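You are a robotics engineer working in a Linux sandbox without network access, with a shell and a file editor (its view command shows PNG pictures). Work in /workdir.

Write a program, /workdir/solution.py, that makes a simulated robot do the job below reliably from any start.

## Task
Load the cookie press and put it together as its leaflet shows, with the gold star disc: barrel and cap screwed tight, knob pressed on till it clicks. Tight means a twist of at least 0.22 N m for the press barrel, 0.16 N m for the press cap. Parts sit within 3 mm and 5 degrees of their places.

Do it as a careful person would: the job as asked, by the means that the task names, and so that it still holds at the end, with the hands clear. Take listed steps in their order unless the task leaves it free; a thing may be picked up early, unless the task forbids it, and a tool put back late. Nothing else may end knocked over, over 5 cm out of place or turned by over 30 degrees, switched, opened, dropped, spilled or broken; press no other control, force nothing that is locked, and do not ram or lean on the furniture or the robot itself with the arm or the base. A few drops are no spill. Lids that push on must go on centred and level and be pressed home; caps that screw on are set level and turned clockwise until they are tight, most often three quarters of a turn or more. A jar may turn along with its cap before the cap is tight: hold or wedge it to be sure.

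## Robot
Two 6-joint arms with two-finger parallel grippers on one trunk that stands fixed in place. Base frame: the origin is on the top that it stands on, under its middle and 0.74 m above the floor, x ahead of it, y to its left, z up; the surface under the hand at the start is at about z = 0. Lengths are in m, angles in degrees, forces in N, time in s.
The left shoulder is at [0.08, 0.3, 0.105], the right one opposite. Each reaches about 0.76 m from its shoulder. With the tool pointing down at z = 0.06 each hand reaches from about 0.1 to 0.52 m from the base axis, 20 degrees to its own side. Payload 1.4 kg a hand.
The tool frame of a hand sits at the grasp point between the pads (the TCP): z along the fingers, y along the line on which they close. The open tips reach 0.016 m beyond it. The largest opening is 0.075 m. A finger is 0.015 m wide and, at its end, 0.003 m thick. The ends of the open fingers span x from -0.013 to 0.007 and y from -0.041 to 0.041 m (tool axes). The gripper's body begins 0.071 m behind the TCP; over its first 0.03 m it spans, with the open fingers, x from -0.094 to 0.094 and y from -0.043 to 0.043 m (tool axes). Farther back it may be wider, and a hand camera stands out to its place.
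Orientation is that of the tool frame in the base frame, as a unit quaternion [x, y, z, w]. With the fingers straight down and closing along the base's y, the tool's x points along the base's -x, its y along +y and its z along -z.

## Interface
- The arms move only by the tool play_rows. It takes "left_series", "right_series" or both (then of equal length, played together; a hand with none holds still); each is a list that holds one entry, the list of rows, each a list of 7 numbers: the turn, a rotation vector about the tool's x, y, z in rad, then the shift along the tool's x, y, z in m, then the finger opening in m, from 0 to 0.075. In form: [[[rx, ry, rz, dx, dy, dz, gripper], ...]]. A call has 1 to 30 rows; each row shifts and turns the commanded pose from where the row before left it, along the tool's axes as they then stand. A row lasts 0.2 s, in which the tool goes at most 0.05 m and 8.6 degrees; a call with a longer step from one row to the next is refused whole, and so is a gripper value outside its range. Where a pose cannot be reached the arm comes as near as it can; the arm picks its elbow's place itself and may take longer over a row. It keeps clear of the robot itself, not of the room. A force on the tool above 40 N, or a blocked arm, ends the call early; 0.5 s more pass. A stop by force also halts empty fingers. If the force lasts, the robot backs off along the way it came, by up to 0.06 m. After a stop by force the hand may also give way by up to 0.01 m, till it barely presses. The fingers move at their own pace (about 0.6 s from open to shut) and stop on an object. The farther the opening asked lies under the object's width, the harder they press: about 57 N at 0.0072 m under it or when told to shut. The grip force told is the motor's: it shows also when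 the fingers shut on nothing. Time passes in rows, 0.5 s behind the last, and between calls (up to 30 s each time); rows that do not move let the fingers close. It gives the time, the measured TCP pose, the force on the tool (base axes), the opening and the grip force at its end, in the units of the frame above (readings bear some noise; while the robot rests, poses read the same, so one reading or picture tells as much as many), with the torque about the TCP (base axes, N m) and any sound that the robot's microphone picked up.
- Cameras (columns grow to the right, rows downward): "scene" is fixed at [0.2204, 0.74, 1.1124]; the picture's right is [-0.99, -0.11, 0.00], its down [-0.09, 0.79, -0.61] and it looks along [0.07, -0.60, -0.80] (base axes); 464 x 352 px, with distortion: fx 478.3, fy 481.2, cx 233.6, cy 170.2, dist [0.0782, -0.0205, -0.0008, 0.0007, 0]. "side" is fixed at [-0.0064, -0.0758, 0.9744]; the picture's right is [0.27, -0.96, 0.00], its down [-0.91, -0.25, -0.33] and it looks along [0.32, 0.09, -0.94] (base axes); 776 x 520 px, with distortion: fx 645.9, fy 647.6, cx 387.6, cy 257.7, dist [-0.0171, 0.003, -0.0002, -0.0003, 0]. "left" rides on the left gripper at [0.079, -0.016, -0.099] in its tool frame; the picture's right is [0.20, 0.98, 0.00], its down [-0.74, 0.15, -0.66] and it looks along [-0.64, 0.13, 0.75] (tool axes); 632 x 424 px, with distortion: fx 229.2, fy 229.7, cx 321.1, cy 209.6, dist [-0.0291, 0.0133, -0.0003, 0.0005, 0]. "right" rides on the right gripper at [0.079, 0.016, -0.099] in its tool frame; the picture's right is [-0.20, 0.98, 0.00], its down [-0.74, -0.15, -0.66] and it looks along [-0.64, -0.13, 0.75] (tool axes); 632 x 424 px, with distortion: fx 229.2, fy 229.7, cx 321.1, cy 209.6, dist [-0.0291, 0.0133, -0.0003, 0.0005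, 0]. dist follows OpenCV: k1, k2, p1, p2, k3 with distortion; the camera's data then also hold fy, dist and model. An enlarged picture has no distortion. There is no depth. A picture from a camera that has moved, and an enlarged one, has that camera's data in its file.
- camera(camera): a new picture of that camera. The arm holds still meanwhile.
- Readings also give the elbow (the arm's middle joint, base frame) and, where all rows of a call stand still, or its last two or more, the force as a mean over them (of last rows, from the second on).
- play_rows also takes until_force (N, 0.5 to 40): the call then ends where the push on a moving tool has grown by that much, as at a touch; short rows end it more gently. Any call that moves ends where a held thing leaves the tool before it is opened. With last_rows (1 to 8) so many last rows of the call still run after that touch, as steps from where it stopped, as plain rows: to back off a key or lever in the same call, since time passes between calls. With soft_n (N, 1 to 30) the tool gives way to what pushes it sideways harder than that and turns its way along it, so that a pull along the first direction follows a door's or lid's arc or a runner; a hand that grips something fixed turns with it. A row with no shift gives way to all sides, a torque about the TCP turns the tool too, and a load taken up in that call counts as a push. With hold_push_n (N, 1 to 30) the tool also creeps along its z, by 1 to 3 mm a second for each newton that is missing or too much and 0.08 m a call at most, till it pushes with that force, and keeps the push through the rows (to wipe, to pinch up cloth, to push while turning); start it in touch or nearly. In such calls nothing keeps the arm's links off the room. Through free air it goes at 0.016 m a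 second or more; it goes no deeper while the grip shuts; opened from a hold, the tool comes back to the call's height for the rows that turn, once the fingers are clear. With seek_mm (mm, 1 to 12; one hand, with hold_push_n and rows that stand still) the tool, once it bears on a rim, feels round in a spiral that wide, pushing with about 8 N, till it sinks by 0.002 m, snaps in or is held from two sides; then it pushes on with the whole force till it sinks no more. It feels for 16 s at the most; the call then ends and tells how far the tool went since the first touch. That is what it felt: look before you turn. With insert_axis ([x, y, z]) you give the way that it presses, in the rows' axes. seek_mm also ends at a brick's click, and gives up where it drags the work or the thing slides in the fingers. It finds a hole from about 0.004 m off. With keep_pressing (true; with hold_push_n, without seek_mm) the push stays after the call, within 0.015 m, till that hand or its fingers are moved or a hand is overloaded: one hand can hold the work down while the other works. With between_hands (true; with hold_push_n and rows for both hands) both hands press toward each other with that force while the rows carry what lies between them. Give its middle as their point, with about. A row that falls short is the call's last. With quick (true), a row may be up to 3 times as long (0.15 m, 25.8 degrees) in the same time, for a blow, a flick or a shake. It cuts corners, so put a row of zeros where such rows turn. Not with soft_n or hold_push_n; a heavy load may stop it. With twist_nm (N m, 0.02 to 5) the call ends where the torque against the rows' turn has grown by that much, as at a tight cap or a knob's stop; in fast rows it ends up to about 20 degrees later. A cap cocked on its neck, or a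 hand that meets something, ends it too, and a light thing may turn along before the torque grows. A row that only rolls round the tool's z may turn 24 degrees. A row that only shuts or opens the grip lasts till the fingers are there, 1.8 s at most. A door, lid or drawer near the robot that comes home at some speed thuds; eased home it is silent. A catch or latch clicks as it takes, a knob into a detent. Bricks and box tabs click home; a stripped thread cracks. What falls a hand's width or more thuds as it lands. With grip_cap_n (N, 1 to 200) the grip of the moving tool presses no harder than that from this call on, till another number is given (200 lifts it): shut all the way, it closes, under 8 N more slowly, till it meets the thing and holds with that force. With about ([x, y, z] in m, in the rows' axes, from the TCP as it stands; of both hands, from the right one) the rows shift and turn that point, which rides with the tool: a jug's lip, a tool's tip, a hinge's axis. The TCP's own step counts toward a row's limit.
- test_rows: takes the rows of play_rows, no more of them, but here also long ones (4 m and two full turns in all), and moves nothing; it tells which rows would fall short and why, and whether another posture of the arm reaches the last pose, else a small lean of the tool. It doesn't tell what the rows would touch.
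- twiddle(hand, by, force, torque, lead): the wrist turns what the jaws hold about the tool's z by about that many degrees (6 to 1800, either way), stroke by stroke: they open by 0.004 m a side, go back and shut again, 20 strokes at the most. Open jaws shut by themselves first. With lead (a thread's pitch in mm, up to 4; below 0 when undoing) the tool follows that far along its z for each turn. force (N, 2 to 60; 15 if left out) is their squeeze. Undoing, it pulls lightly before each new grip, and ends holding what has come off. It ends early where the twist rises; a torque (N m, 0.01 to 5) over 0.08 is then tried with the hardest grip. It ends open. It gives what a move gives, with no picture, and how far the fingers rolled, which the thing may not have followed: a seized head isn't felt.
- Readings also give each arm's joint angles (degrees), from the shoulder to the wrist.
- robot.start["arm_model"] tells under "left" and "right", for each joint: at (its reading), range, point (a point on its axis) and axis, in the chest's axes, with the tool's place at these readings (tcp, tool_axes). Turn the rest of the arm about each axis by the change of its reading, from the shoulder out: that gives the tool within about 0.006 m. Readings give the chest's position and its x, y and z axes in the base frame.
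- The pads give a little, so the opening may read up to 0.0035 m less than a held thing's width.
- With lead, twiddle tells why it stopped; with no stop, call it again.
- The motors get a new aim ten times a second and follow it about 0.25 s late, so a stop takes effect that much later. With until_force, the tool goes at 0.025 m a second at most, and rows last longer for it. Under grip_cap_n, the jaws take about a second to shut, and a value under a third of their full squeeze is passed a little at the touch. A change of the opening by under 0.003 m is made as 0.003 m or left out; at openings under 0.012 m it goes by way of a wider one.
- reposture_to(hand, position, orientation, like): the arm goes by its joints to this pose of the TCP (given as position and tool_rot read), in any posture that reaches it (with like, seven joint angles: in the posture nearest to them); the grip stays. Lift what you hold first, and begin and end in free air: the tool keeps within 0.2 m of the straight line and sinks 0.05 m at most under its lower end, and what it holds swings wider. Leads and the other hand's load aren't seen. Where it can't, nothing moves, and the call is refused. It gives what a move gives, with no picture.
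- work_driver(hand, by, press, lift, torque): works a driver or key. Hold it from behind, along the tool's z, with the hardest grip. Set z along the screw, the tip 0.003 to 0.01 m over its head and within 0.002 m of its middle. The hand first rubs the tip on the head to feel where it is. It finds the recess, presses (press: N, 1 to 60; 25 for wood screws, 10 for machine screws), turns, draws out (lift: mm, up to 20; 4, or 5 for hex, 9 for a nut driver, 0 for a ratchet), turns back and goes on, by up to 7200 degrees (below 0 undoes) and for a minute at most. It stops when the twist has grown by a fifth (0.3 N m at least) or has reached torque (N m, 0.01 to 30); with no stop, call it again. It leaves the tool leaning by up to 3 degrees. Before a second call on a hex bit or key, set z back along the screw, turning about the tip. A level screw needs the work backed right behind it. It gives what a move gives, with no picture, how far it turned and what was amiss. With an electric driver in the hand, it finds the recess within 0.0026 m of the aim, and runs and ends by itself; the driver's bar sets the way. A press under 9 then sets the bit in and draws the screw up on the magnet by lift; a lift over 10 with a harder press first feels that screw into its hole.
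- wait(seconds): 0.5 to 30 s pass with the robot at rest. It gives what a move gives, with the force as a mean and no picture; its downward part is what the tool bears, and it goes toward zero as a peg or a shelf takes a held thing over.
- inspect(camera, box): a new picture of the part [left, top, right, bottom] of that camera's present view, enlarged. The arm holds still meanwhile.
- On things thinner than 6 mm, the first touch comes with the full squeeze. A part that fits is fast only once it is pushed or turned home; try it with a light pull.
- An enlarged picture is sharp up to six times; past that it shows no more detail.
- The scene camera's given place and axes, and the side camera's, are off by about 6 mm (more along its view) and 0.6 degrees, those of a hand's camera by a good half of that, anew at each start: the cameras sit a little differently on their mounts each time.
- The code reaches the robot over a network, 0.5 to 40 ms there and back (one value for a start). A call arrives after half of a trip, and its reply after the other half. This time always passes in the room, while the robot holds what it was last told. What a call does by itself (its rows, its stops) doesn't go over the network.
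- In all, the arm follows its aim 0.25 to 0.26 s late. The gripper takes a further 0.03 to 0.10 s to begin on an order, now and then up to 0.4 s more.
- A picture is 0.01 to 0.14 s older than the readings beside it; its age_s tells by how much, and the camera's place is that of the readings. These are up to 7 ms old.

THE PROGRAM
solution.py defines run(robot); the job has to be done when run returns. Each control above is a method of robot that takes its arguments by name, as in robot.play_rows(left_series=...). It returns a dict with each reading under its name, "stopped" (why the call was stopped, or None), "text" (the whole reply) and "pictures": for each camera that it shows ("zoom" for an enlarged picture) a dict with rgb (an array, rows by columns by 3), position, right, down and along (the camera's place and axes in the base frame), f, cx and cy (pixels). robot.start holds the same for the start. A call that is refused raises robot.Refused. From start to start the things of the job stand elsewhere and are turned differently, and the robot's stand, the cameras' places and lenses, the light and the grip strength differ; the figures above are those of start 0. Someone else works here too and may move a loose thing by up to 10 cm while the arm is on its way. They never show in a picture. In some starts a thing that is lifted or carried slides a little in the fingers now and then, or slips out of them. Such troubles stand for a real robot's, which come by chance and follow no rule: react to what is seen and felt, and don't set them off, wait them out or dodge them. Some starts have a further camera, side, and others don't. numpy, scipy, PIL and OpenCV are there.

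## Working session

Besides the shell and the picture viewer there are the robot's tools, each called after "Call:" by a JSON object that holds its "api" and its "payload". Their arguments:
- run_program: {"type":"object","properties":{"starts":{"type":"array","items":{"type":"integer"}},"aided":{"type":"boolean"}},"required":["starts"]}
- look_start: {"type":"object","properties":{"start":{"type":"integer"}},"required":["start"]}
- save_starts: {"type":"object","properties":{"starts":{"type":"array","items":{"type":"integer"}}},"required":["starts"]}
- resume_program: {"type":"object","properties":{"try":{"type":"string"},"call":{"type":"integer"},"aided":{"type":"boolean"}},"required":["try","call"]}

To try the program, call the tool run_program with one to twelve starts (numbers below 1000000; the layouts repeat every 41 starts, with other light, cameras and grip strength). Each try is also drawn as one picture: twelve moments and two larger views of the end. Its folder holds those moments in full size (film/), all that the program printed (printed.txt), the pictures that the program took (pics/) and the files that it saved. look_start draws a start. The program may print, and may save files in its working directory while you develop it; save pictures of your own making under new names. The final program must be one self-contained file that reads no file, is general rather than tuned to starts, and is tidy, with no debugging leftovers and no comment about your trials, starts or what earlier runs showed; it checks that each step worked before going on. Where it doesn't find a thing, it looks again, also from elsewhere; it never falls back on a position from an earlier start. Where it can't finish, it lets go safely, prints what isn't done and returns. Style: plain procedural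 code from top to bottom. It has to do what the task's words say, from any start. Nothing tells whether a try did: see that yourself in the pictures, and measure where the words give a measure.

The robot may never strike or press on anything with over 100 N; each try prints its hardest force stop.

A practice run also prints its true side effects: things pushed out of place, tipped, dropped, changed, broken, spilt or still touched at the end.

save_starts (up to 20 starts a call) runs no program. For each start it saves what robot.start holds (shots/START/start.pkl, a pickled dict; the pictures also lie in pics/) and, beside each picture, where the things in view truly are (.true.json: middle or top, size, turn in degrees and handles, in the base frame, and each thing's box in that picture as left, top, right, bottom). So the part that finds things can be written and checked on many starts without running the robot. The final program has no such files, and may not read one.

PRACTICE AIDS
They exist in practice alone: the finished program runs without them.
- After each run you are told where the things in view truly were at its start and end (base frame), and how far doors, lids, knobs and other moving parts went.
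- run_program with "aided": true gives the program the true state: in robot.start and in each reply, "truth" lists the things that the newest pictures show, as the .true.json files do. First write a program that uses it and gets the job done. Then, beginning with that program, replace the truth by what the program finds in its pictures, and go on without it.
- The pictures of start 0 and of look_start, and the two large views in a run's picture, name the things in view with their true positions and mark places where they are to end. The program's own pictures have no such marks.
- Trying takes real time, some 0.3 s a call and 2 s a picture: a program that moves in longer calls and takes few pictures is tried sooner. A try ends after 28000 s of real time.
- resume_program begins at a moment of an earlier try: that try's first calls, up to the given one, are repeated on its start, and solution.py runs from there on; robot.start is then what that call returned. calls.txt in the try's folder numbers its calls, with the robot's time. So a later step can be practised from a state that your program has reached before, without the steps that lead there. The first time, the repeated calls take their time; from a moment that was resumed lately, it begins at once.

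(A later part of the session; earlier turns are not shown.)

```bash
cd /workdir && cat src/f_build.py
```

```text
# ---------------------------------------------------------------- building the press

LIFT = 19.0  # the plunger is held this far off the dough while the knob is pressed on
FOOT, MOUTH, CAP, COLLAR, ROD = ("foot", 0), ("mouth", 117), ("cap", 119), ("collar", 135), ("rod", 148)
# The leaflet's steps: the height of each part's seat, the height at which it first meets the
# press, and the pieces of the press that it is aimed by.
STEPS = {
    "gold disc": (20, 34, (FOOT,)),
    "barrel": (24, 34, (FOOT,)),
    "brown dough": (24, 129, (MOUTH,)),
    "cream dough": (48, 129, (MOUTH,)),
    "pink dough": (72, 129, (MOUTH,)),
    "plunger": (96, 129, (MOUTH,)),
    "cap": (119, 179, (MOUTH, ROD)),
    "collar": (135, 179, (CAP, ROD)),
    "knob": (168, 179 + LIFT, (CAP, COLLAR, ("rod", 148 + LIFT))),
}
DROPPED_IN = ("gold disc", *SOFT)        # the fingers can't follow these into the bore
TWISTS = {"barrel": 0.22, "cap": 0.16}   # N m
THREAD = 6.0                             # a screwed part first rests this far above its seat


def set_press(pose):
    for name, height in job["stack"].items():
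        places[name] = shift(origin(pose) + height * Z)


def picture_of_press(hand, shape, spread):
    low, high, radius = extent(shape)
    size = np.hypot(radius, (high - low) / 2) + 2 * spread + 4
    picture = close_up(hand, origin(places["foot"], (low + high) / 2), size)
    if picture is None:
        raise Trouble("the press is out of view")
    if arms[hand]["held"]:
        rings = [(r * cos(turn), r * sin(turn), z)
                 for r, z, edge in SECTIONS[arms[hand]["held"][0]] for turn in range(0, 360, 20)]
        cover(picture, apply(held_pose(hand), np.array(rings)))
    return picture


def look_at_press(hand, shape, spread, least=0.38):
    """Measure the pose of the press from some pieces of it; a rod among them has the last word."""
    picture, high = picture_of_press(hand, shape, spread), extent(shape)[1]
    press, rating = fit_shape(picture, shape, places["foot"], (spread, 0.7))
    print("  press", shape[0][0], round(rating, 2), origin(press), np.degrees(axis_of(press)[:2]))  # DEV
    if rating < least:
        raise Trouble("the press is not where it was")
    set_press(shift(origin(press, high) - high * Z))
    if shape[-1][0] == "rod":
        expected = press
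        for spread, widths in (((2.0, 0.3), (12, 8, 5)), ((0.8, 0.3), (3, 2))):
            press = polish(picture, shape[-1:], press, expected, spread, widths)[0]
    return press


def aim(hand, name, level, tolerance, spread, beyond=0.0):
    """Bring the held part over the axis of the press, or so far beyond it as the camera sees it."""
    shape = STEPS[name][2]
    top = extent(shape)[1]
    for _ in range(6):
        held = look_at_held(hand, (1, 1.5))
        press = look_at_press(hand, shape, spread, 0.3 if name == "barrel" else 0.38)
        axis = unit(axis_of(press) + Z)
        away = unit((origin(held) - origin(eye_pose(hand))) * [1, 1, 0])
        target = origin(press, top) + (level - top) * axis + beyond * away
        error, tilt = target - origin(held), angle_between(axis_of(held), axis)
        print("  aim", level, error, round(tilt, 2))  # DEV
        goal = shift(target) @ swing(axis_of(held), axis) @ shift(-origin(held)) @ tool_pose(hand)
        if norm(error[:2]) < tolerance and abs(error[2]) < 2 * tolerance and tilt < tolerance:
            break
        slide(hand, goal, 0.8 * tolerance)
        spread = 1.5
    return goal


def stages_for(name):
    """The poses that a part passes through over the press, for each way round that it may be."""
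    seat, mouth = STEPS[name][:2]
    lowest = mouth + 3 if name in DROPPED_IN else seat + (LIFT if name == "knob" else 2)
    goals = shift(origin(places["foot"], lowest)) @ spin(Z, ROLLS)
    turned = [goals @ spin(Z, -80)] if name in TWISTS else []
    return [shift((mouth + 22 - lowest) * Z) @ goals, goals, *turned]


def plan_fitting(name):
    """A grasp with which a part can go straight onto the press, or None."""
    if name not in places:
        search(name)
    upward = axis_of(places[name])[2]
    if (abs(upward) if name in EITHER_WAY_UP else upward) < 0.75:
        return None
    hovers, goals, *turned = stages_for(name)
    return plan_grasp(name, [goals, hovers, *turned], 0, FITTING_LEANS)


def take_for_fitting(name):
    """Grip a part so that it can be fitted, standing it up first if need be; the hand."""
    for _ in range(7):
        plan = plan_fitting(name)
        if plan is None:
            stand_up(name)
        elif take(name, *plan):
            return plan[0]
    raise Trouble(f"the {name} could not be picked up")


def finger_reach(hand):
    """The height, on the held part's axis, of the lowest corner of the fingers."""
    tips = np.array([(x, 0, 16) for x in (-7, 7)])
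    return apply(inv(arms[hand]["held"][1]), tips)[:, 2].min()


def feel_for_pin(hand, level):
    """Rub the knob round on the pin's top, ever harder sideways; whether it sinks below this level."""
    joints, point = arms[hand]["joints"], origin(held_pose(hand))
    for first in range(0, 2160, 180):
        turns = first + np.arange(0, 180, 30)
        forces = [(1 + turn / 500) * np.array([cos(turn), sin(turn), 0]) - 3.5 * Z for turn in turns]
        stopped = drive(hand, [pushing(hand, joints, point, force) for force in forces], 6)
        is_in = origin(held_pose(hand))[2] < level
        print("  feel", first, origin(held_pose(hand)) - point)  # DEV
        if stopped or is_in:
            break
    relax(hand)
    return is_in


def set_on(name):
    """Fetch a part and lower it into or onto the press; the hand, which still holds it."""
    seat, mouth, shape = STEPS[name]
    hand = take_for_fitting(name)
    lift(hand)
    carry(hand, stages_for(name)[:2], 0)
    aim(hand, name, mouth + 14, 2.0, 4)
    for beyond in (0.0, 0.0, -1.3, 1.3, -2.6, 2.6):
        level = mouth + 3 + max(-finger_reach(hand), 0)
        start = aim(hand, name, level, 1.2 if name in DROPPED_IN else 0.9, 1.5, beyond)
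        if name in DROPPED_IN:
            way, further = level - mouth - (3.5 if name in SOFT else 1.5) + finger_reach(hand), 0
        else:
            way, further = level - seat - THREAD * (name in TWISTS) - LIFT * (name == "knob"), 4
        is_in = lower(hand, start, way + further) > way - 5
        if name == "barrel":
            held = look_at_held(hand, (1, 1.5))
            is_in = origin(inv(look_at_press(hand, shape, 1.0, 0)) @ held)[2] < mouth - 2
        if name == "knob" and not is_in:
            is_in = feel_for_pin(hand, mouth - 5)
        if is_in:
            return hand
        slide(hand, shift(3 * Z) @ start, 3)
    raise Trouble(f"the {name} won't go in")


def shows_hole(picture, press):
    """Whether the dark hole in the foot shows, which the disc would cover."""
    ring = apply(press, np.array([(13 * cos(turn), 13 * sin(turn), 24) for turn in range(0, 360, 10)]))
    reddish, bluish, level = np.median(arms[picture["hand"]]["wood"], axis=0)
    red = np.median(pixel_values(colour_logs(picture)[0], project(picture, ring), 0))
    print("  hole %.2f" % (red - level - reddish))  # DEV
    return red < level + reddish - 0.7


def height_over_seat(hand, name):
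    """How far a part stands above its seat on the press; infinite if it isn't seen there."""
    part = ((name, STEPS[name][0]),)
    rest = tuple(piece for piece in job["stack"].items() if piece[0] != name)
    picture = picture_of_press(hand, rest + part, 2)
    press = fit_shape(picture, rest + part, places["foot"], (3, 0.7))[0]
    offsets = np.array([(0, y, z) for y in np.arange(-2, 2.1, 0.5) for z in np.arange(-8, 8.1, 0.5)])
    poses, width = press @ shift(offsets), max(picture["focal"] / 300, 1.2)
    below, above = (rate_poses(picture, rest + part, poses, width, 1.5, pieces) for pieces in (rest, part))
    print("  height", name, origin(press), "rest %.2f %.2f" % (below.max(), np.median(below)), offsets[below.argmax()][1:], "part %.2f %.2f" % (above.max(), np.median(above)), offsets[above.argmax()][1:])  # DEV
    if above.max() < 0.45 or name == "gold disc" and shows_hole(picture, press):
        return np.inf
    return (offsets[above.argmax()] - offsets[below.argmax()])[2]


def is_seated(hand, name):
    """Whether a part that has left the fingers is in its place; else note if it lies askew on top."""
    seat, mouth = STEPS[name][:2]
    places.pop(name, None)
    if -4.5 < height_over_seat(hand, name) < 4.5 + THREAD * (name in TWISTS):
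        return True
    top = min(mouth, 179)
    guesses = places["foot"] @ shift(np.linspace(max(seat + 8, top - 40), top, 5)[:, None] * Z)
    picture = close_up(hand, origin(guesses[2], LENGTH[name] / 2), LENGTH[name] / 2 + 55)
    if picture:
        pose, rating = fit_shape(picture, alone(name), guesses, (6, 15))
        print("  askew", name, round(rating, 2), origin(pose), axis_of(pose), has_paint(picture, name, pose))  # DEV
        if rating > 0.62 and has_paint(picture, name, pose) > 0.3 and origin(pose)[2] > seat + 6:
            places[name] = pose
    return False


def add_to_press(name):
    job["stack"][name] = STEPS[name][0]
    set_press(places["foot"])


def fit_loose(name):
    """Set a part in. If it isn't seen in its seat, it may have ended up elsewhere."""
    hand = set_on(name)
    release(hand)
    draw_back(hand)
    if not is_seated(hand, name) and (name in places or attempt(search, name)):
        raise Trouble(f"the {name} is not in its seat")
    add_to_press(name)


# ---------------------------------------------------------------- screwing

def arc(hand, tool, centre, way, push):
    """Commands that carry the tool round an upright axis, pushing down, as far as there is room."""
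    turns = spin(Z, way * np.arange(0.0, 131, 5))
    path = joints_for(hand, shift(centre) @ turns @ shift(-centre) @ tool)
    least = np.clip(joint_room(path[0]) - 0.5, -1, 3)
    path = path[np.cumprod(joint_room(path) > least) > 0]
    if len(path) == 0:
        raise Trouble(f"the {hand} arm has no room to turn")
    body = len(UPPER_BALLS) + len(FORE_BALLS) + len(WRIST_BALLS) + len(PALM_BALLS) + 1
    room = room_around(hand, path, 75)[:, :body].min(axis=1)
    commands = np.array([pushing(hand, joints, centre, -push * Z) for joints in path])
    usable = (joint_room(commands) > least) & (room > min(room[0] - 1, 0))
    return commands[:max(np.cumprod(usable).sum(), 1)]


def turn_stroke(hand, push, enough):
    """Turn the held part clockwise till the arm's reach ends, the twist is enough or the foot
    starts to wander; the twist reached. The push keeps the foot from turning along."""
    centre = origin(tool_pose(hand), PAD)
    path = arc(hand, tool_pose(hand), centre, -1, push)
    twists = [0.0]
    while len(path):
        count = 4 if twists[-1] < 0.12 else 2
        stopped = drive(hand, path[:count], 6)
        if stopped == "out of reach":
            break
        if stopped:
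            raise Trouble(f"the turn was stopped: {stopped}")
        path, pads = path[count:], origin(tool_pose(hand), PAD)
        twists.append((job["reply"][hand + "_wrist_torque"][2] - load_at(hand, pads)[5] - 0.05) / 2)
        if min(twists[-2:]) > enough or twists[-1] > enough + 0.15 or norm((pads - centre)[:2]) > 9:
            break
    print("  stroke", push, len(path), np.array(twists[1:]), origin(tool_pose(hand), PAD) - centre)  # DEV
    return max(min(twists[-2:]), twists[-1] - 0.15)


def regrip(hand, name, grasp):
    """Swing the open hand back round a part on the press and grip it anew."""
    top = origin(places[name], LENGTH[name])
    upright = nearest_like(shift(top - LENGTH[name] * Z), tool_pose(hand) @ inv(grasp))
    back = arc(hand, upright @ grasp, top, 1, 0)
    drive(hand, back[:max(len(back) - 1, 1)], 10)
    zero_strain(hand)
    pose, rating = look_closely(hand, alone(name), upright, (2, 2))
    print("  regrip", round(rating, 2), origin(pose))  # DEV
    if rating < 0.45:
        raise Trouble(f"the {name} is not where it was let go")
    bottom = origin(pose, LENGTH[name]) - LENGTH[name] * Z
    set_press(shift([*bottom[:2], origin(places["foot"])[2]]))
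    places[name] = nearest_like(shift(bottom), tool_pose(hand) @ inv(grasp))
    slide(hand, places[name] @ grasp, 1)
    grip(hand, name)
    relax(hand)


def fit_screwed(name):
    """Set a part on, unless it is on already, and turn it stroke by stroke till it is tight."""
    hand = take_for_fitting(name) if name in job["stack"] else set_on(name)
    job["stack"][name] = STEPS[name][0]
    grasp, push, enough = inv(arms[hand]["held"][1]), 18, TWISTS[name] + 0.14
    for stroke in range(14):
        twist = turn_stroke(hand, push, enough)
        release(hand)
        set_fingers(hand, 75)
        if twist > TWISTS[name] + 0.04 or stroke > 5:
            set_press(shift([*origin(places[name], LENGTH[name])[:2], origin(places["foot"])[2]]))
            if height_over_seat(hand, name) < 2.6:
                if twist > enough or push >= 26 and twist > TWISTS[name] + 0.04:
                    draw_back(hand)
                    return
                push = min(push + 4, 30)
        regrip(hand, name, grasp)
    raise Trouble(f"the {name} does not get tight")
```

```bash
cd /workdir && cat src/g_knob.py src/h_run.py
```

```text
# ---------------------------------------------------------------- the knob

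PINCH_HEIGHT, PIN_HEIGHT, KNOB_HEIGHT = 158.5, 178.0, 188.0 + LIFT
PIN_LEANS = (24, 31, 38, 45, 52)


def approaches(hand, height, leans, rises):
    """Poses, in the frame of the press, for taking hold of its axis at this height; their costs."""
    grasps = (spin(Z, ROLLS) @ grasp_poses(height, np.array(leans))[:, None]).reshape(-1, 4, 4)
    tools = places["foot"] @ grasps
    stages = [shift(rise * Z) @ tools @ shift(-back * Z) for rise in rises for back in (0, STAND_OFF)]
    return grasps, posture_costs(hand, stages, 36) + job["failures"] * job["random"].uniform(0, 0.3, len(tools))


def cheapest(grasps, costs):
    if np.isinf(costs.min()):
        raise Trouble("there is no way to get at the press")
    return grasps[costs.argmin()]


def plan_pinch():
    """The left hand's hold on the rod that leaves the right hand the most room for pin and knob."""
    pinches, costs = approaches("left", PINCH_HEIGHT, (82, 90), (0,))
    for k in np.flatnonzero(np.isfinite(costs)):
        arms["left"]["post"] = joints_for("left", places["foot"] @ pinches[k])
        costs[k] += approaches("right", PIN_HEIGHT, PIN_LEANS, (0, LIFT))[1].min()
        costs[k] += 2 * approaches("right", KNOB_HEIGHT, (31, 38), (0, 33))[1].min()
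    arms["left"]["post"] = posture("left", PARKED)
    return cheapest(pinches, costs)


def close_in(hand, grasp, shape, width, force):
    """Bring the fingers to a pose in the frame of the press, looking on the way, and shut them."""
    for distance in (22, 0):
        look_at_press(hand, shape, 3)
        slide(hand, places["foot"] @ grasp @ shift(-distance * Z), 1.0, 6)
    set_fingers(hand, 0, force)
    if not -4 < arms[hand]["gap"] - width < 4:
        raise Trouble(f"the plunger is not in the {hand} hand's fingers")


def hold_plunger_up(pinch):
    """The right hand lifts the plunger by its pin, and the left pinches the rod above the collar."""
    pin = cheapest(*approaches("right", PIN_HEIGHT, PIN_LEANS, (0, LIFT)))
    arms["left"]["post"] = joints_for("left", places["foot"] @ pinch @ shift(-STAND_OFF * Z))
    travel("left", arms["left"]["post"])
    travel("right", joints_for("right", places["foot"] @ pin @ shift(-STAND_OFF * Z)))
    set_fingers("right", 30)
    close_in("right", pin, (CAP, COLLAR, ROD), 7.5, 30)
    slide("right", shift(LIFT * Z) @ tool_pose("right"), 1.0, 5)
    close_in("left", pinch, (CAP,), 10.8, 200)
    relax("left")
    arms["left"]["post"], job["free"] = arms["left"]["joints"], ("right",)
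    job["stack"]["plunger"] += LIFT
    set_press(places["foot"])
    relax("right")
    set_fingers("right", 30)
    draw_back("right")


def let_go_of_rod():
    relax("left")
    set_fingers("left", 36)
    arms["left"]["post"], job["free"] = posture("left", PARKED), HANDS
    job["stack"]["plunger"] = STEPS["plunger"][0]
    draw_back("left")


def press_home(hand):
    """Push the held knob down, harder and harder, till it is heard to click."""
    joints, point = arms[hand]["joints"], origin(held_pose(hand))
    for force in range(4, 40, 3):
        stopped = drive(hand, [pushing(hand, joints, point, -force * Z)], 3)
        if any(sound in str(job["reply"].get("heard")) for sound in ("snap", "click")):
            print("  click at", force, load_at(hand, point))  # DEV
            relax(hand)
            return
        if stopped:
            break
    raise Trouble("the knob did not click")


def fit_knob(name):
    """Pressing the knob on would crush the dough, so the left hand takes the push off the plunger."""
    for _ in range(6):
        set_fingers("left", 36)
        pinch = plan_pinch()
        if name not in places:
            search(name)
        arms["left"]["post"], job["free"] = joints_for("left", places["foot"] @ pinch), ("right",)
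        is_ready = origin(places[name])[2] < 100 and plan_fitting(name) is not None
        if is_ready:
            break
        arms["left"]["post"], job["free"] = posture("left", PARKED), HANDS
        stand_up(name)
    else:
        raise Trouble("the right hand can't get at the knob")
    hold_plunger_up(pinch)
    press_home(set_on(name))
    job["stack"][name] = STEPS[name][0]
    let_go_of_rod()
    lower("right", tool_pose("right"), LIFT)
    release("right")
    draw_back("right")
    if not abs(height_over_seat("right", name)) < 3.5:
        print("the knob clicked, but is not seen at its height")


# ---------------------------------------------------------------- the job

def get_clear(hand, name):
    """Open the fingers and draw back or, with the part still in them, lift it off the press."""
    relax(hand)
    if arms[hand]["held"] and name not in job["stack"] and attempt(look_at_held, hand, (3, 8)):
        seat, mouth = STEPS[name][:2]
        bottom = origin(inv(places["foot"]) @ held_pose(hand))
        if name in TWISTS and norm(bottom[:2]) < 5 and bottom[2] < seat + THREAD + 2:
            add_to_press(name)  # its thread has caught, and it would take the press along
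        else:
            if is_at_press(hand) and bottom[2] < mouth + 15:
                slide(hand, shift((mouth + 22 - bottom[2]) * Z) @ tool_pose(hand), 5)
            return
    arms[hand]["held"] = None
    set_fingers(hand, max(opening_for(name), arms[hand]["opening"]))
    if clearance(hand, arms[hand]["joints"], arms[hand]["gap"]) < 20:
        draw_back(hand)


def is_at_press(hand):
    return norm((origin(tool_pose(hand)) - origin(places["foot"]))[:2]) < 80


def find_press():
    search("foot")
    set_press(places["foot"])


def check_press(hand):
    """Make sure of where the press stands, and search for it if it has been moved."""
    shape = (CAP,) if "cap" in job["stack"] else (MOUTH,) if "barrel" in job["stack"] else (FOOT,)
    if attempt(look_at_press, hand, shape, 5):
        return True
    find_press()
    return False


def visit_press(hand):
    for _ in range(2):
        view = cheapest(*approaches(hand, extent(tuple(job["stack"].items()))[1] + 10, (17, 24, 31, 38), (0,)))
        travel(hand, joints_for(hand, places["foot"] @ view @ shift(-STAND_OFF * Z)))
        if check_press(hand):
            return
    raise Trouble("the press is lost from sight")


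def recover(name):
    """After trouble, get back to empty hands and see what has become of the press and the part."""
    hand = job["busy"]
    was_at_press = is_at_press(hand)
    attempt(get_clear, hand, name)
    if job["free"] != HANDS:
        attempt(let_go_of_rod)
    if arms[hand]["held"]:
        put_down(hand)
    if was_at_press:
        visit_press(hand)
        if name not in places and is_seated(hand, name):
            add_to_press(name)
            if name == "knob":  # it sits on the pin, but has not clicked
                del job["stack"][name]


def fit(name):
    """Do one step of the leaflet, trying again after trouble; whether it is done."""
    step = fit_knob if name == "knob" else fit_screwed if name in TWISTS else fit_loose
    for job["failures"] in range(6):
        if not any(arms[hand]["held"] for hand in HANDS) and attempt(step, name):
            return True
        attempt(recover, name)
        if name in job["stack"] and name not in TWISTS:
            return True
    return False


def let_go(hand):
    """Lower what the hand holds till it bears on something, and open the fingers."""
    relax(hand)
    lower(hand, tool_pose(hand), max(lowest_point(arms[hand]["held"][0], held_pose(hand)), 0) + 4)
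    release(hand)
    draw_back(hand)


def park(hand):
    if arms[hand]["held"]:
        attempt(let_go, hand)
    job["busy"], arms[hand]["post"] = hand, posture(hand, PARKED)
    travel(hand, arms[hand]["post"])


def run(robot):
    begin(robot)
    to_do = list(STEPS)
    if attempt(survey) and ("foot" in places or attempt(find_press)):
        set_press(places["foot"])
        mark("surveyed")  # DEV
        while to_do and fit(to_do[0]):
            mark(to_do[0])  # DEV
            to_do.pop(0)
    for hand in sorted(HANDS, key=lambda hand: hand != job["busy"]):
        attempt(park, hand)
    print("not done: " + ", ".join(to_do) if to_do else "the cookie press is loaded and put together")
```

```bash
cd /workdir && cat src/a_arm.py src/b_sight.py
```

```text
"""Load the cookie press and put it together.

Lengths are in mm and angles in degrees; a pose is a 4x4 matrix. A part's pose has its origin in
the middle of the face that ends up lowest, and its z along the part's axis.
"""
from functools import lru_cache
from itertools import product

import cv2
import numpy as np
from numpy.linalg import inv, norm
from scipy.optimize import least_squares
from scipy.sparse.csgraph import dijkstra
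from scipy.spatial.distance import cdist
from scipy.spatial.transform import Rotation

X, Y, Z = np.eye(3)
HANDS = ("right", "left")
SIDE = {"right": -1, "left": 1}

job = {}      # the robot, its last reply, the leaflet, and what has been seen and fitted so far
arms = {}     # for each hand: joints, finger gap, arm error, camera mount and what it holds
places = {}   # the last known pose of each loose part


class Trouble(Exception):
    """A step did not work out."""


def attempt(step, *arguments):
    """Run a step; whether it went without trouble."""
    try:
        step(*arguments)
    except (Trouble, job["robot"].Refused) as trouble:
        print("trouble:", trouble)
        return False
    return True


# ---------------------------------------------------------------- geometry

def unit(v):
    return v / (norm(v, axis=-1, keepdims=True) + 1e-12)


def sin(degrees):
    return np.sin(np.radians(degrees))


def cos(degrees):
    return np.cos(np.radians(degrees))


def atan(y, x):
    return np.degrees(np.arctan2(y, x))


def angle_between(a, b):
    return atan(norm(np.cross(a, b), axis=-1), np.sum(a * b, axis=-1))


def shift(offset):
    offset = np.asarray(offset, float)
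    pose = np.tile(np.eye(4), offset.shape[:-1] + (1, 1))
    pose[..., :3, 3] = offset
    return pose


def spin(axis, degrees=1.0):
    """The turn about an axis; without an angle, the axis is a rotation vector."""
    vector = np.asarray(axis, float) * np.radians(degrees)[..., None]
    pose = shift(0 * vector)
    turns = Rotation.from_rotvec(vector.reshape(-1, 3)).as_matrix()
    pose[..., :3, :3] = turns.reshape(vector.shape + (3,))
    return pose


def turn_of(pose):
    return Rotation.from_matrix(pose[..., :3, :3]).as_rotvec(degrees=True)


def swing(a, b):
    """The shortest turn that takes direction a to direction b."""
    return spin(unit(np.cross(a, b) + 1e-9 * X), angle_between(a, b))


def apply(pose, points):
    return points @ np.swapaxes(pose[..., :3, :3], -1, -2) + pose[..., None, :3, 3]


def origin(pose, height=0.0):
    return pose[..., :3, 3] + height * pose[..., :3, 2]


def axis_of(pose):
    return pose[..., :3, 2]


# ---------------------------------------------------------------- the arms

UPPER_ARM, FOREARM, FOREARM_BEND, WRIST_LINK = 264.0, 252.3, 13.76, 74.0
TOOL = np.array([44.0, 0.0, 166.3])
LOWEST = np.array([-148.0, -88.0, 2.0, -88.0, -88.0, -118.0])
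HIGHEST = np.array([148.0, 118.0, 175.0, 88.0, 88.0, 118.0])
STIFFNESS = np.radians([80.0, 80.0, 80.0, 10.0, 10.0, 10.0])  # N m for each degree
# An arm's error: six joint offsets, the lean of its base about x and y, and a shift.
USUAL_ERROR = np.array([0.0, 0.45, 0.4, 0.0, 0.0, 0.0, 0.0, -1.0, 0.0, 0.0, 3.0])
ERROR_SPREAD = np.array([0.5, 0.4, 0.5, 3.0, 1.5, 1.5, 0.2, 0.3, 3.0, 3.0, 3.0])
MOUNT = {"left": shift([79.0, -16.0, -99.0]) @ spin([-34.37, -27.95, 74.70]),
         "right": shift([79.0, 16.0, -99.0]) @ spin([-29.50, -36.26, 96.80])}


def base_of(hand):
    return np.array([60.0, 300.0 * SIDE[hand], 105.0])


def links(hand, joints):
    """The poses of upper arm, forearm, wrist link and tool, as the joints read."""
    q = np.moveaxis(np.asarray(joints, float), -1, 0)
    upper = shift(base_of(hand)) @ spin(Z, q[0]) @ shift(20 * X) @ spin(Y, q[1])
    fore = upper @ shift(UPPER_ARM * Z) @ spin(Y, q[2] - FOREARM_BEND)
    wrist = fore @ shift(FOREARM * Z) @ spin(Y, q[3] + FOREARM_BEND)
    tool = wrist @ shift(WRIST_LINK * Z) @ spin(X, q[4]) @ spin(Z, q[5]) @ shift(TOOL)
    return upper, fore, wrist, tool


def solve_joints(hand, tool):
    """The joints at which the tool reads this pose; NaN out of reach."""
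    centre = origin(tool @ shift(-TOOL)) - base_of(hand)
    yaw = atan(centre[..., 1], centre[..., 0])
    along = axis_of(spin(Z, -yaw) @ tool)
    pitch = atan(along[..., 0], along[..., 2]) % 360
    side = -atan(along[..., 1], np.hypot(along[..., 0], along[..., 2]))
    rest = spin(X, -side) @ spin(Y, -pitch) @ spin(Z, -yaw) @ tool
    out = norm(centre[..., :2], axis=-1) - 20 - WRIST_LINK * sin(pitch)
    up = centre[..., 2] - WRIST_LINK * cos(pitch)
    fold = (out ** 2 + up ** 2 - UPPER_ARM ** 2 - FOREARM ** 2) / (2 * UPPER_ARM * FOREARM)
    bend = np.degrees(np.arccos(np.where(abs(fold) < 1, fold, np.nan)))
    shoulder = atan(out, up) - atan(FOREARM * sin(bend), UPPER_ARM + FOREARM * fold)
    elbow = bend + FOREARM_BEND
    roll = atan(rest[..., 1, 0], rest[..., 0, 0])
    return np.stack([yaw, shoulder, elbow, pitch - shoulder - elbow, side, roll], axis=-1)


def joint_room(joints):
    """How far the nearest joint is from its limit."""
    return np.nan_to_num(np.minimum(joints - LOWEST, HIGHEST - joints), nan=-99).min(axis=-1)


def joint_error(joints, error):
    """The joints' offsets, and the sag of the wrist under the gripper's weight."""
    sag = np.zeros(np.shape(joints))
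    sag[..., 3] = 0.95 * sin(joints[..., 1:4].sum(axis=-1))
    sag[..., 4] = -0.84 * sin(joints[..., 4])
    return error[:6] + sag


def base_error(hand, error):
    """The arm is zeroed in its rest pose, so there only the error's shift remains."""
    rest = shift([400.0, 300.0 * SIDE[hand], 120.0]) @ spin(Y, 180)
    joints = solve_joints(hand, rest)
    lean = spin([error[6], error[7], 0.0])
    reached = lean @ links(hand, joints + joint_error(joints, error))[3]
    return shift(origin(rest) - origin(reached) + error[8:]) @ lean


def true_links(hand, joints, error=None):
    error = arms[hand]["error"] if error is None else error
    base = base_error(hand, error)
    return [base @ link for link in links(hand, joints + joint_error(joints, error))]


def tool_pose(hand):
    """Where the tool truly is."""
    return true_links(hand, arms[hand]["joints"])[3]


def joints_for(hand, tool):
    """The joint readings at which the tool truly has this pose."""
    error = arms[hand]["error"]
    joints = solve_joints(hand, inv(base_error(hand, error)) @ tool)
    return joints - joint_error(joints - error[:6], error)


def take_readings(reply):
    job["reply"] = reply
    for hand in HANDS:
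        tool = shift(1000 * np.array(reply[hand + "_position"]))
        tool[:3, :3] = Rotation.from_quat(reply[hand + "_tool_rot"]).as_matrix()
        angles = posture(hand, np.delete(reply[hand + "_joint angles"], 2) - np.array([0, 0, 0, 0, 90, 0]))
        arms[hand]["joints"] = (angles + solve_joints(hand, tool)) / 2
        arms[hand]["gap"] = 1000 * reply[hand + "_finger_gap"]
    return reply


def play(hand, postures, **options):
    """One row to each posture. After a stop, or short of a row, the robot goes on from where it is."""
    poses = links(hand, [arms[hand]["command"], *postures])[3]
    moves = inv(poses[:-1]) @ poses[1:]
    rows = np.c_[np.radians(turn_of(moves)), origin(moves) / 1000, [arms[hand]["opening"] / 1000] * len(moves)]
    reply = take_readings(job["robot"].play_rows(**{hand + "_series": [rows.round(9).tolist()]}, **options))
    stopped = reply["stopped"] or "out of reach" in reply["text"] and "out of reach"
    arms[hand]["command"] = arms[hand]["joints"] if stopped else postures[-1]
    return stopped


def drive(hand, path, step):
    """Lead the command through these postures, evenly in joint space; what stopped it, if anything."""
    postures = []
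    for start, end in zip([arms[hand]["command"], *path], path):
        count = 1
        while True:
            line = np.linspace(start, end, count + 1)
            poses = links(hand, line)[3]
            moves = inv(poses[:-1]) @ poses[1:]
            excess = max(norm(origin(moves), axis=1).max() / step, norm(turn_of(moves), axis=1).max() / 8)
            if excess <= 1:
                break
            count = max(count + 1, int(count * excess))
        postures += list(line[1:])
    for first in range(0, len(postures), 30):
        some = postures[first:first + 30]
        stopped = play(hand, some)
        if stopped and "left the tool" in stopped:  # squashed dough sets this off too; a look will tell
            return drive(hand, postures[first + norm(some - arms[hand]["joints"], axis=1).argmin():], step)
        if stopped:
            return stopped
    return None


def set_fingers(hand, opening, force=200):
    arms[hand]["opening"] = float(np.clip(opening, 0, 75))
    play(hand, [arms[hand]["command"]], grip_cap_n=force)
    play(hand, [arms[hand]["command"]] * 2)


def levers(hand, joints, point):
    """Each joint's torque for a unit force (N) and a unit torque (N m) at a point of the tool."""
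    tool = true_links(hand, joints)[3]
    nudges = true_links(hand, joints + 0.01 * np.eye(6))[3] @ inv(tool)
    return np.c_[(apply(nudges, point[None])[:, 0] - point) / 1000, np.radians(turn_of(nudges))] / np.radians(0.01)


def pushing(hand, joints, point, force):
    """The command that makes the soft joints push with this force while they stand at these angles."""
    return joints + levers(hand, joints, point)[:, :3] @ force / STIFFNESS


def load_at(hand, point):
    """The force and torque that the tool exerts, from how far the joints trail their command."""
    joints = arms[hand]["joints"]
    likely = np.array([4.0, 4.0, 20.0, 0.15, 0.15, 1.0])
    slopes = levers(hand, joints, point) * likely / STIFFNESS[:, None]
    trail = arms[hand]["command"] - joints
    return likely * np.linalg.solve(slopes.T @ slopes + 0.1 * np.eye(6), slopes.T @ trail)


def strain(hand):
    """By how many degrees the joints trail their command; friction alone makes up to one."""
    return abs(arms[hand]["command"] - arms[hand]["joints"]).max()


def zero_strain(hand):
    """In free air, what the joints trail by beyond friction is load or drift of the command."""
    trail = arms[hand]["command"] - arms[hand]["joints"]
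    arms[hand]["command"] = arms[hand]["joints"] + np.clip(trail, -0.4, 0.4)


def relax(hand):
    """Take any push off the joints, so that the hand doesn't spring on when it lets go."""
    for limit in (0.7, 0.9, 1.3, 1.8):
        if strain(hand) < limit:
            break
        drive(hand, [arms[hand]["joints"]], 8)


# ---------------------------------------------------------------- the parts

# Sections through the round parts: radius, height, and whether that corner shows as an edge.
DISC = [(0, 0, 0), (22.8, 0, 1), (22.8, 4, 1), (0, 4, 0)]
DOUGH = [(0, 0, 0), (17.6, 0, 1), (19.5, 2, 1), (19.5, 22, 1), (17.6, 24, 1), (0, 24, 0)]
SECTIONS = {
    "foot": [(36, 0, 0), (40, 0, 1), (40, 2.9, 0), (41, 2.9, 1), (41, 7, 1), (29.8, 21.5, 0),
             (29.45, 34, 1), (25.95, 34, 1), (24.6, 32.6, 1), (24.6, 20, 1), (18.9, 20, 1),
             (18.9, 15.8, 1)],
    "gold disc": DISC, "silver disc": DISC, "black disc": DISC,
    "barrel": [(20.7, 0, 1), (23.8, 0, 1), (23.8, 11.3, 1), (26.5, 11.5, 1), (26.5, 22, 1),
               (23.5, 22, 1), (23.5, 93, 0), (23.8, 93, 1), (23.8, 105, 1), (22, 105, 1),
               (20.7, 103.7, 1), (20.7, 93, 1), (23.4, 93, 0), (23.4, 11.3, 0), (20.7, 11.3, 1)],
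    "brown dough": DOUGH, "cream dough": DOUGH, "pink dough": DOUGH,
    "plunger": [(0, 0, 0), (20, 0, 1), (20, 10.2, 1), (5.42, 10.2, 1), (5.42, 72, 1),
                (3.7, 72, 0), (3.7, 83, 1), (0, 83, 0)],
    "cap": [(24, 0, 1), (27.8, 0, 0), (28.45, 0.6, 1), (28.45, 15.2, 1), (27.8, 16, 1),
            (7.6, 16, 1), (6.06, 14.5, 1), (6.06, 11.6, 1), (7.6, 10, 1), (24, 10, 0)],
    "collar": [(7.6, 0, 1), (12.3, 0, 1), (13, 0.7, 1), (13, 13.3, 1), (12.3, 14, 1),
               (7.6, 14, 1), (6.1, 12.5, 1), (6.1, 1.5, 1)],
    "knob": [(4.1, 0, 1), (10.92, 0, 1), (10.92, 10.6, 1), (18.87, 15.4, 1), (18.87, 24.8, 1),
             (14.5, 28, 0), (8, 29.4, 0), (0, 30, 0), (0, 12, 0), (4.1, 12, 0)],
    "mouth": [(20.7, 0, 1), (23.8, 0, 1), (23.8, 12, 1), (22, 12, 1), (20.7, 10.7, 1)],
    "rod": [(0, 0, 0), (5.42, 0, 0), (5.42, 20, 1), (3.7, 20, 0), (3.7, 31, 1), (0, 31, 0)],
}
RADIUS = {name: max(r for r, z, edge in corners) for name, corners in SECTIONS.items()}
LENGTH = {name: max(z for r, z, edge in corners) for name, corners in SECTIONS.items()}

# The edges of a finger that the hand's camera sees, in the tool frame with y from the pad.
FINGER = np.array([(7.2, 21.9, -49.4), (7.4, 6.4, -12.8), (6.9, 1.9, 14.3), (6.2, -0.6, 14.6),
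                   (-5.5, -0.8, 13.3), (-45.7, 1.4, -31.0)])


def alone(name):
    """A shape lists parts on one axis, each with the height at which it begins."""
    return ((name, 0.0),)


def extent(shape):
    """The lowest and the highest point of a shape on its axis, and its radius."""
    return (min(height for name, height in shape),
            max(height + LENGTH[name] for name, height in shape),
            max(RADIUS[name] for name, height in shape))


def lowest_point(name, poses):
    corners = np.array(SECTIONS[name])
    upward = axis_of(poses)[..., 2:]
    drop = corners[:, 1] * upward - corners[:, 0] * np.sqrt(np.maximum(1 - upward ** 2, 0))
    return origin(poses)[..., 2] + drop.min(axis=-1)


@lru_cache(maxsize=50)
def solid_of(shape):
    """The inside of a shape, as a map over height and radius in quarters of a mm."""
    solid = np.zeros((1000, 200), np.uint8)
    for name, height in shape:
        corners = np.array(SECTIONS[name])[:, :2] + [0, height + 2]
        cv2.fillPoly(solid, [np.int32(corners * 64)], 1, shift=4)
    return cv2.erode(solid, np.ones((3, 3), np.uint8)) > 0


@lru_cache(maxsize=3000)
def contour(shape, out, up, step, pieces=None):
    """Points on a shape's rims and sides as seen from (out, 0, up): place, direction, visible."""
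    samples = []
    for name, height in pieces or shape:
        corners = np.array(SECTIONS[name], float) + [0, height, 0]
        for (r, z, edge), (dr, dz, _) in zip(corners, np.roll(corners, -1, axis=0) - corners):
            count = max(8, int(2 * np.pi * r / step)) if edge else 0
            for turn in (np.arange(count) + 0.5) * 360 / max(count, 1):
                samples.append((r, z, turn, 0, 1, 0, 1))
            if dz > 0.5 and r > 0:
                graze = (dz * r + dr * (up - z)) / (dz * max(out, 1e-3))
                turn = np.degrees(np.arccos(np.clip(graze, -1, 1)))
                count = max(1, int(np.hypot(dr, dz) / step))
                samples += [(r + share * dr, z + share * dz, sign * turn, dr, 0, dz, abs(graze) < 1)
                            for share in (np.arange(count) + 0.5) / count for sign in (1, -1)]
    r, z, turn, dr, around, dz, visible = np.array(samples).T
    c, s = cos(turn), sin(turn)
    points = np.c_[r * c, r * s, z]
    directions = unit(np.c_[dr * c - around * s, dr * s + around * c, dz])
    steps = np.r_[np.arange(0.7, 10, 0.7), np.arange(10, 110, 1.5)]
    rays = points[:, None] + unit([out, 0, up] - points)[:, None] * steps[:, None]
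    row = np.clip(4 * rays[..., 2] + 8.5, 0, 999).astype(int)
    column = np.clip(4 * norm(rays[..., :2], axis=-1) + 0.5, 0, 199).astype(int)
    return points, directions, (visible > 0) & ~solid_of(shape)[row, column].any(axis=1)


def facing(poses, eye):
    """The same poses, rolled about their axes so that x points to the eye's side."""
    seen = origin(inv(poses) @ eye)
    return poses @ spin(Z, atan(seen[..., 1], seen[..., 0])), norm(seen[..., :2], axis=-1), seen[..., 2]


# ---------------------------------------------------------------- pictures

WHOLE_VIEW = (0, 0, 632, 424)
FOCAL, CENTRE = 229.0, np.array([321.0, 210.0])
DIRECTIONS = 12


def eye_pose(hand):
    return tool_pose(hand) @ arms[hand]["mount"]


def project(picture, points):
    seen = apply(inv(picture["eye"]), points)
    return picture["centre"] + picture["focal"] * seen[..., :2] / np.maximum(seen[..., 2:], 1)


def pixel_values(image, pixels, outside):
    column, row = np.moveaxis(np.rint(pixels).astype(int), -1, 0)
    inside = (column >= 0) & (row >= 0) & (column < image.shape[1]) & (row < image.shape[0])
    return np.where(inside, image[row * inside, column * inside], outside)


def cover(picture, points):
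    """Mark what lies behind the hull of these points as hidden."""
    hull = cv2.convexHull(np.int32(np.clip(project(picture, points), -9999, 9999)))
    cv2.fillConvexPoly(picture["open"], hull, 0)
    cv2.polylines(picture["open"], [hull], True, 0, int(picture["focal"] / 100) + 2)


def take_picture(hand, box=WHOLE_VIEW):
    shot = job["robot"].inspect(camera=hand, box=[int(side) for side in box])["pictures"]["zoom"]
    rgb = np.float32(shot["rgb"])
    picture = {"hand": hand, "rgb": rgb, "tone": np.sqrt(rgb + 8), "eye": eye_pose(hand),
               "focal": shot["f"], "centre": np.array([shot["cx"], shot["cy"]]),
               "open": np.ones(rgb.shape[:2], np.uint8)}
    tool, half = tool_pose(hand), arms[hand]["gap"] / 2
    for side in (1, -1):
        for piece in ([*FINGER[1:5], (7.4, 0, -13), (-30, 6, -13), (-30, 0, -13)],
                      [*FINGER[:2], (7.4, 0, -13), (7, 0, -58), (-30, 6, -13), (-30, 0, -13),
                       (-94, 0, -58), (-94, 20, -58)]):
            cover(picture, apply(tool, (np.array(piece) + half * Y) * [1, side, 1]))
    cover(picture, apply(tool, np.array([(x, y, z) for x in (2, -94) for y in (-44, 44)
                                         for z in (-66, -90)])))
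    return picture


def close_up(hand, point, radius):
    """An enlarged picture of a ball about this point, or None where that is out of view."""
    seen = apply(inv(eye_pose(hand)), point[None])[0]
    middle = CENTRE + FOCAL * seen[:2] / max(seen[2], 1)
    if np.any(middle < 0) or np.any(middle > WHOLE_VIEW[2:]):
        return None
    half = max(FOCAL * radius * norm(seen) / seen[2] ** 2, 32)
    return take_picture(hand, np.clip(np.r_[middle - half, middle + half], 0, WHOLE_VIEW[2:] * 2))


def edge_distances(picture):
    """For each direction, a map of the distance to the nearest edge that runs that way."""
    if "distances" not in picture:
        tone = cv2.GaussianBlur(picture["tone"], (0, 0), 0.8 + picture["focal"] / 2000)
        slope = cv2.Sobel(tone, -1, 1, 0) + 1j * cv2.Sobel(tone, -1, 0, 1)
        slope = 100 * np.sqrt((slope ** 2).sum(axis=2))
        faint = max(40, 2.5 * np.median(abs(slope)))
        edges = cv2.Canny(np.int16(slope.real), np.int16(slope.imag), faint, 1.6 * faint,
                          L2gradient=True) > 0
        way = (np.angle(slope) / np.pi + 0.5) * DIRECTIONS
        maps = []
        for k in range(DIRECTIONS):
            along = abs((way - k + DIRECTIONS / 2) % DIRECTIONS - DIRECTIONS / 2) < 1.3
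            maps.append(cv2.distanceTransform(np.uint8(~(edges & along)), cv2.DIST_L2, 3))
        picture["distances"] = np.where(picture["open"] > 0, np.minimum(maps, 999), np.nan)
    return picture["distances"]


def edge_support(picture, points, directions, width):
    """How well the picture bears out an edge at each point: 0 to 1, NaN where it is hidden."""
    maps = edge_distances(picture)
    pixels = project(picture, points)
    step = project(picture, points + 0.5 * directions) - pixels
    way = np.rint(np.arctan2(step[..., 1], step[..., 0]) / np.pi * DIRECTIONS).astype(int)
    column, row = np.moveaxis(np.rint(pixels).astype(int), -1, 0)
    inside = (column >= 0) & (row >= 0) & (column < maps.shape[2]) & (row < maps.shape[1])
    distance = np.where(inside, maps[way % DIRECTIONS, row * inside, column * inside], np.nan)
    return 1 / (1 + (distance / width) ** 2)


def rate_poses(picture, shape, poses, width, step, pieces=None):
    """The share of a shape's contour that shows in the picture, for many poses at once."""
    low, high, radius = extent(shape)
    middle = (low + high) / 2
    poses, out, up = facing(poses, picture["eye"])
    away = 1.3 ** round(np.log(np.median(np.hypot(out, up - middle))) / np.log(1.3))
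    rises, which = np.unique(4 * np.rint(atan(up - middle, out) / 4), return_inverse=True)
    ratings = np.zeros(len(poses))
    for k, rise in enumerate(rises):
        points, directions, visible = contour(shape, away * cos(rise), middle + away * sin(rise), step, pieces)
        group = poses[which == k]
        support = edge_support(picture, apply(group, points[visible]),
                               directions[visible] @ np.swapaxes(group[:, :3, :3], 1, 2), width)
        ratings[which == k] = np.nan_to_num(support, nan=0.35).mean(axis=1)
    return ratings


def scatter(poses, pivot, count, distance, angle):
    """Random poses about these, turned about the point at the pivot's height on their axes."""
    poses = np.repeat(poses.reshape(-1, 4, 4), count, axis=0)
    noise = job["random"].normal(size=(2, len(poses), 3))
    noise[:, ::count] = 0
    return (shift(noise[0] * distance) @ poses @ shift(pivot * Z) @ spin(noise[1] * angle)
            @ shift(-pivot * Z))


def edge_equations(picture, points, directions, pivot, width):
    """Normal equations for the shift and turn that bring these edges onto the picture's."""
    pixels = project(picture, points)
    along = unit(project(picture, points + 0.1 * directions) - pixels)
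    across = np.c_[-along[:, 1], along[:, 0]]
    blur = round(max(0.9, width / 4), 1)
    if blur not in picture:
        picture[blur] = cv2.GaussianBlur(picture["tone"], (0, 0), blur)
    pace = max(0.5, blur / 2)
    reach = int((2.5 * width + 1) / pace) + 2
    offsets = pace * np.arange(-reach, reach + 1)
    tones = 0
    for aside in (-1.5 * blur, 0, 1.5 * blur):
        grid = np.float32((pixels + aside * along)[:, None] + offsets[:, None] * across[:, None])
        tones += cv2.remap(picture[blur], grid, None, cv2.INTER_LINEAR, None, cv2.BORDER_REPLICATE)
    contrast = norm(tones[:, 2:] - tones[:, :-2], axis=2) * blur / pace / 2.4
    before, here, after = contrast[:, :-2], contrast[:, 1:-1], contrast[:, 2:]
    offsets = offsets[2:-2] + pace / 2 * (before - after) / np.minimum(before - 2 * here + after, -1e-6)
    weights = ((here > before) & (here >= after)) * here ** 2 / (here ** 2 + 0.25)
    weights = weights * np.exp(-0.5 * (offsets / width) ** 2)
    best = np.arange(len(points)), weights.argmax(axis=1)
    in_view = pixel_values(picture["open"], pixels, 0)
    weight, offset = weights[best] * in_view, offsets[best] * (weights[best] > 0)
    pull = np.stack([((project(picture, points + 0.1 * way) - pixels) * across).sum(axis=1) * 10
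                     for way in (X, Y, Z)], axis=1)
    slopes = np.c_[pull, np.radians(np.cross(points - pivot, pull))]
    trust = weight / max(width, 2.0) ** 2
    return (slopes.T * trust) @ slopes, slopes.T @ (trust * offset), weight.sum(), in_view.sum()


def polish(picture, shape, pose, expected, spread, widths=(3, 2, 1.2, 1.2)):
    """Fit a shape to the picture's edges; spread tells how far it may lie from what is expected."""
    low, high, radius = extent(shape)
    middle = (low + high) / 2
    prior = np.diag(1 / np.repeat(spread, 3) ** 2)
    for width in widths:
        pose, out, up = facing(pose, picture["eye"])
        points, directions, visible = contour(shape, float(out), float(up), min(1.5, radius / 14))
        for _ in range(3):
            pivot = origin(pose, middle)
            matrix, vector, weight, in_view = edge_equations(
                picture, apply(pose, points[visible]), directions[visible] @ pose[:3, :3].T, pivot, width)
            astray = np.r_[pivot - origin(expected, middle), turn_of(swing(axis_of(expected), axis_of(pose)))]
            roll = np.r_[0, 0, 0, axis_of(pose)]
            step = np.linalg.solve(matrix + prior + 1e3 * np.outer(roll, roll), vector - prior @ astray)
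            pose = shift(pivot + step[:3]) @ spin(step[3:]) @ shift(-pivot) @ pose
    return pose, weight / max(in_view, 0.6 * visible.sum())


def fit_shape(picture, shape, guesses, spread):
    """The pose near these guesses that best explains the picture, and its rating from 0 to 1."""
    low, high, radius = extent(shape)
    middle = (low + high) / 2
    guesses = guesses.reshape(-1, 4, 4)
    scale = picture["focal"] / max(apply(inv(picture["eye"]), origin(guesses, middle))[0, 2], 30)
    size = np.hypot(radius, high - middle)
    distance, angle = spread
    poses = scatter(guesses, middle, 1500 // len(guesses), distance, angle)
    for _ in range(7):
        slack = max(distance, np.radians(angle) * size / 2)
        ratings = rate_poses(picture, shape, poses, max(1.2, slack * scale / 4), round(size / 7))
        poses = poses[np.argsort(-ratings)[:20]]
        best = poses[[0, 4, 12]]
        distance, angle = 0.6 * distance, 0.65 * angle
        poses = scatter(poses, middle, 30, distance, angle)
    if len(guesses) == 1:
        fits = [polish(picture, shape, pose, guesses[0], spread) for pose in (*best, guesses[0])]
    else:
        fits = [polish(picture, shape, pose, pose, spread) for pose in best]
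    return max(fits, key=lambda fit: fit[1])


def calibrate_mount(hand):
    """Find how the camera sits on the hand from the outlines of the fingers."""
    views = []
    for opening in (75, 30, 0):
        set_fingers(hand, opening)
        picture = take_picture(hand, (160, 130, 480, 344))
        picture["open"][:], picture["eye"] = 1, MOUNT[hand]
        points, directions = [], []
        for side in (1, -1):
            corners = (FINGER + arms[hand]["gap"] / 2 * Y) * [1, side, 1]
            for k, count in enumerate((16, 12, 2, 4 * (opening > 60), 16 * (opening > 15))):
                run = corners[k + 1] - corners[k]
                points += [corners[k] + (share + 0.5) / count * run for share in range(count)]
                directions += [unit(run)] * count
        views.append((picture, np.array(points), np.array(directions)))
    offsets = np.zeros((1, 3))
    for spread in (5, 2.5, 1.2, 0.6):
        offsets = np.repeat(offsets, 3000 // len(offsets), axis=0)
        offsets = offsets + spread * job["random"].normal(size=offsets.shape)
        support = sum(np.nansum(edge_support(picture, points - offsets[:, None], directions, 1 + spread),
                                axis=1) for picture, points, directions in views)
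        offsets = offsets[np.argsort(-support)[:20]]
    prior = np.diag(1 / np.repeat([3.5, 0.3], 3) ** 2)
    pivot, astray = origin(MOUNT[hand]), np.r_[offsets[0], 0, 0, 0]
    for width in np.repeat([4, 2, 1.2], 4):
        arms[hand]["mount"] = shift(pivot + astray[:3]) @ spin(astray[3:]) @ shift(-pivot) @ MOUNT[hand]
        matrix, vector = prior.copy(), -prior @ astray
        for picture, points, directions in views:
            picture["eye"] = arms[hand]["mount"]
            equations = edge_equations(picture, points, directions, pivot, width)
            matrix, vector = matrix + equations[0], vector - equations[1]
        astray += np.linalg.solve(matrix, vector)
```

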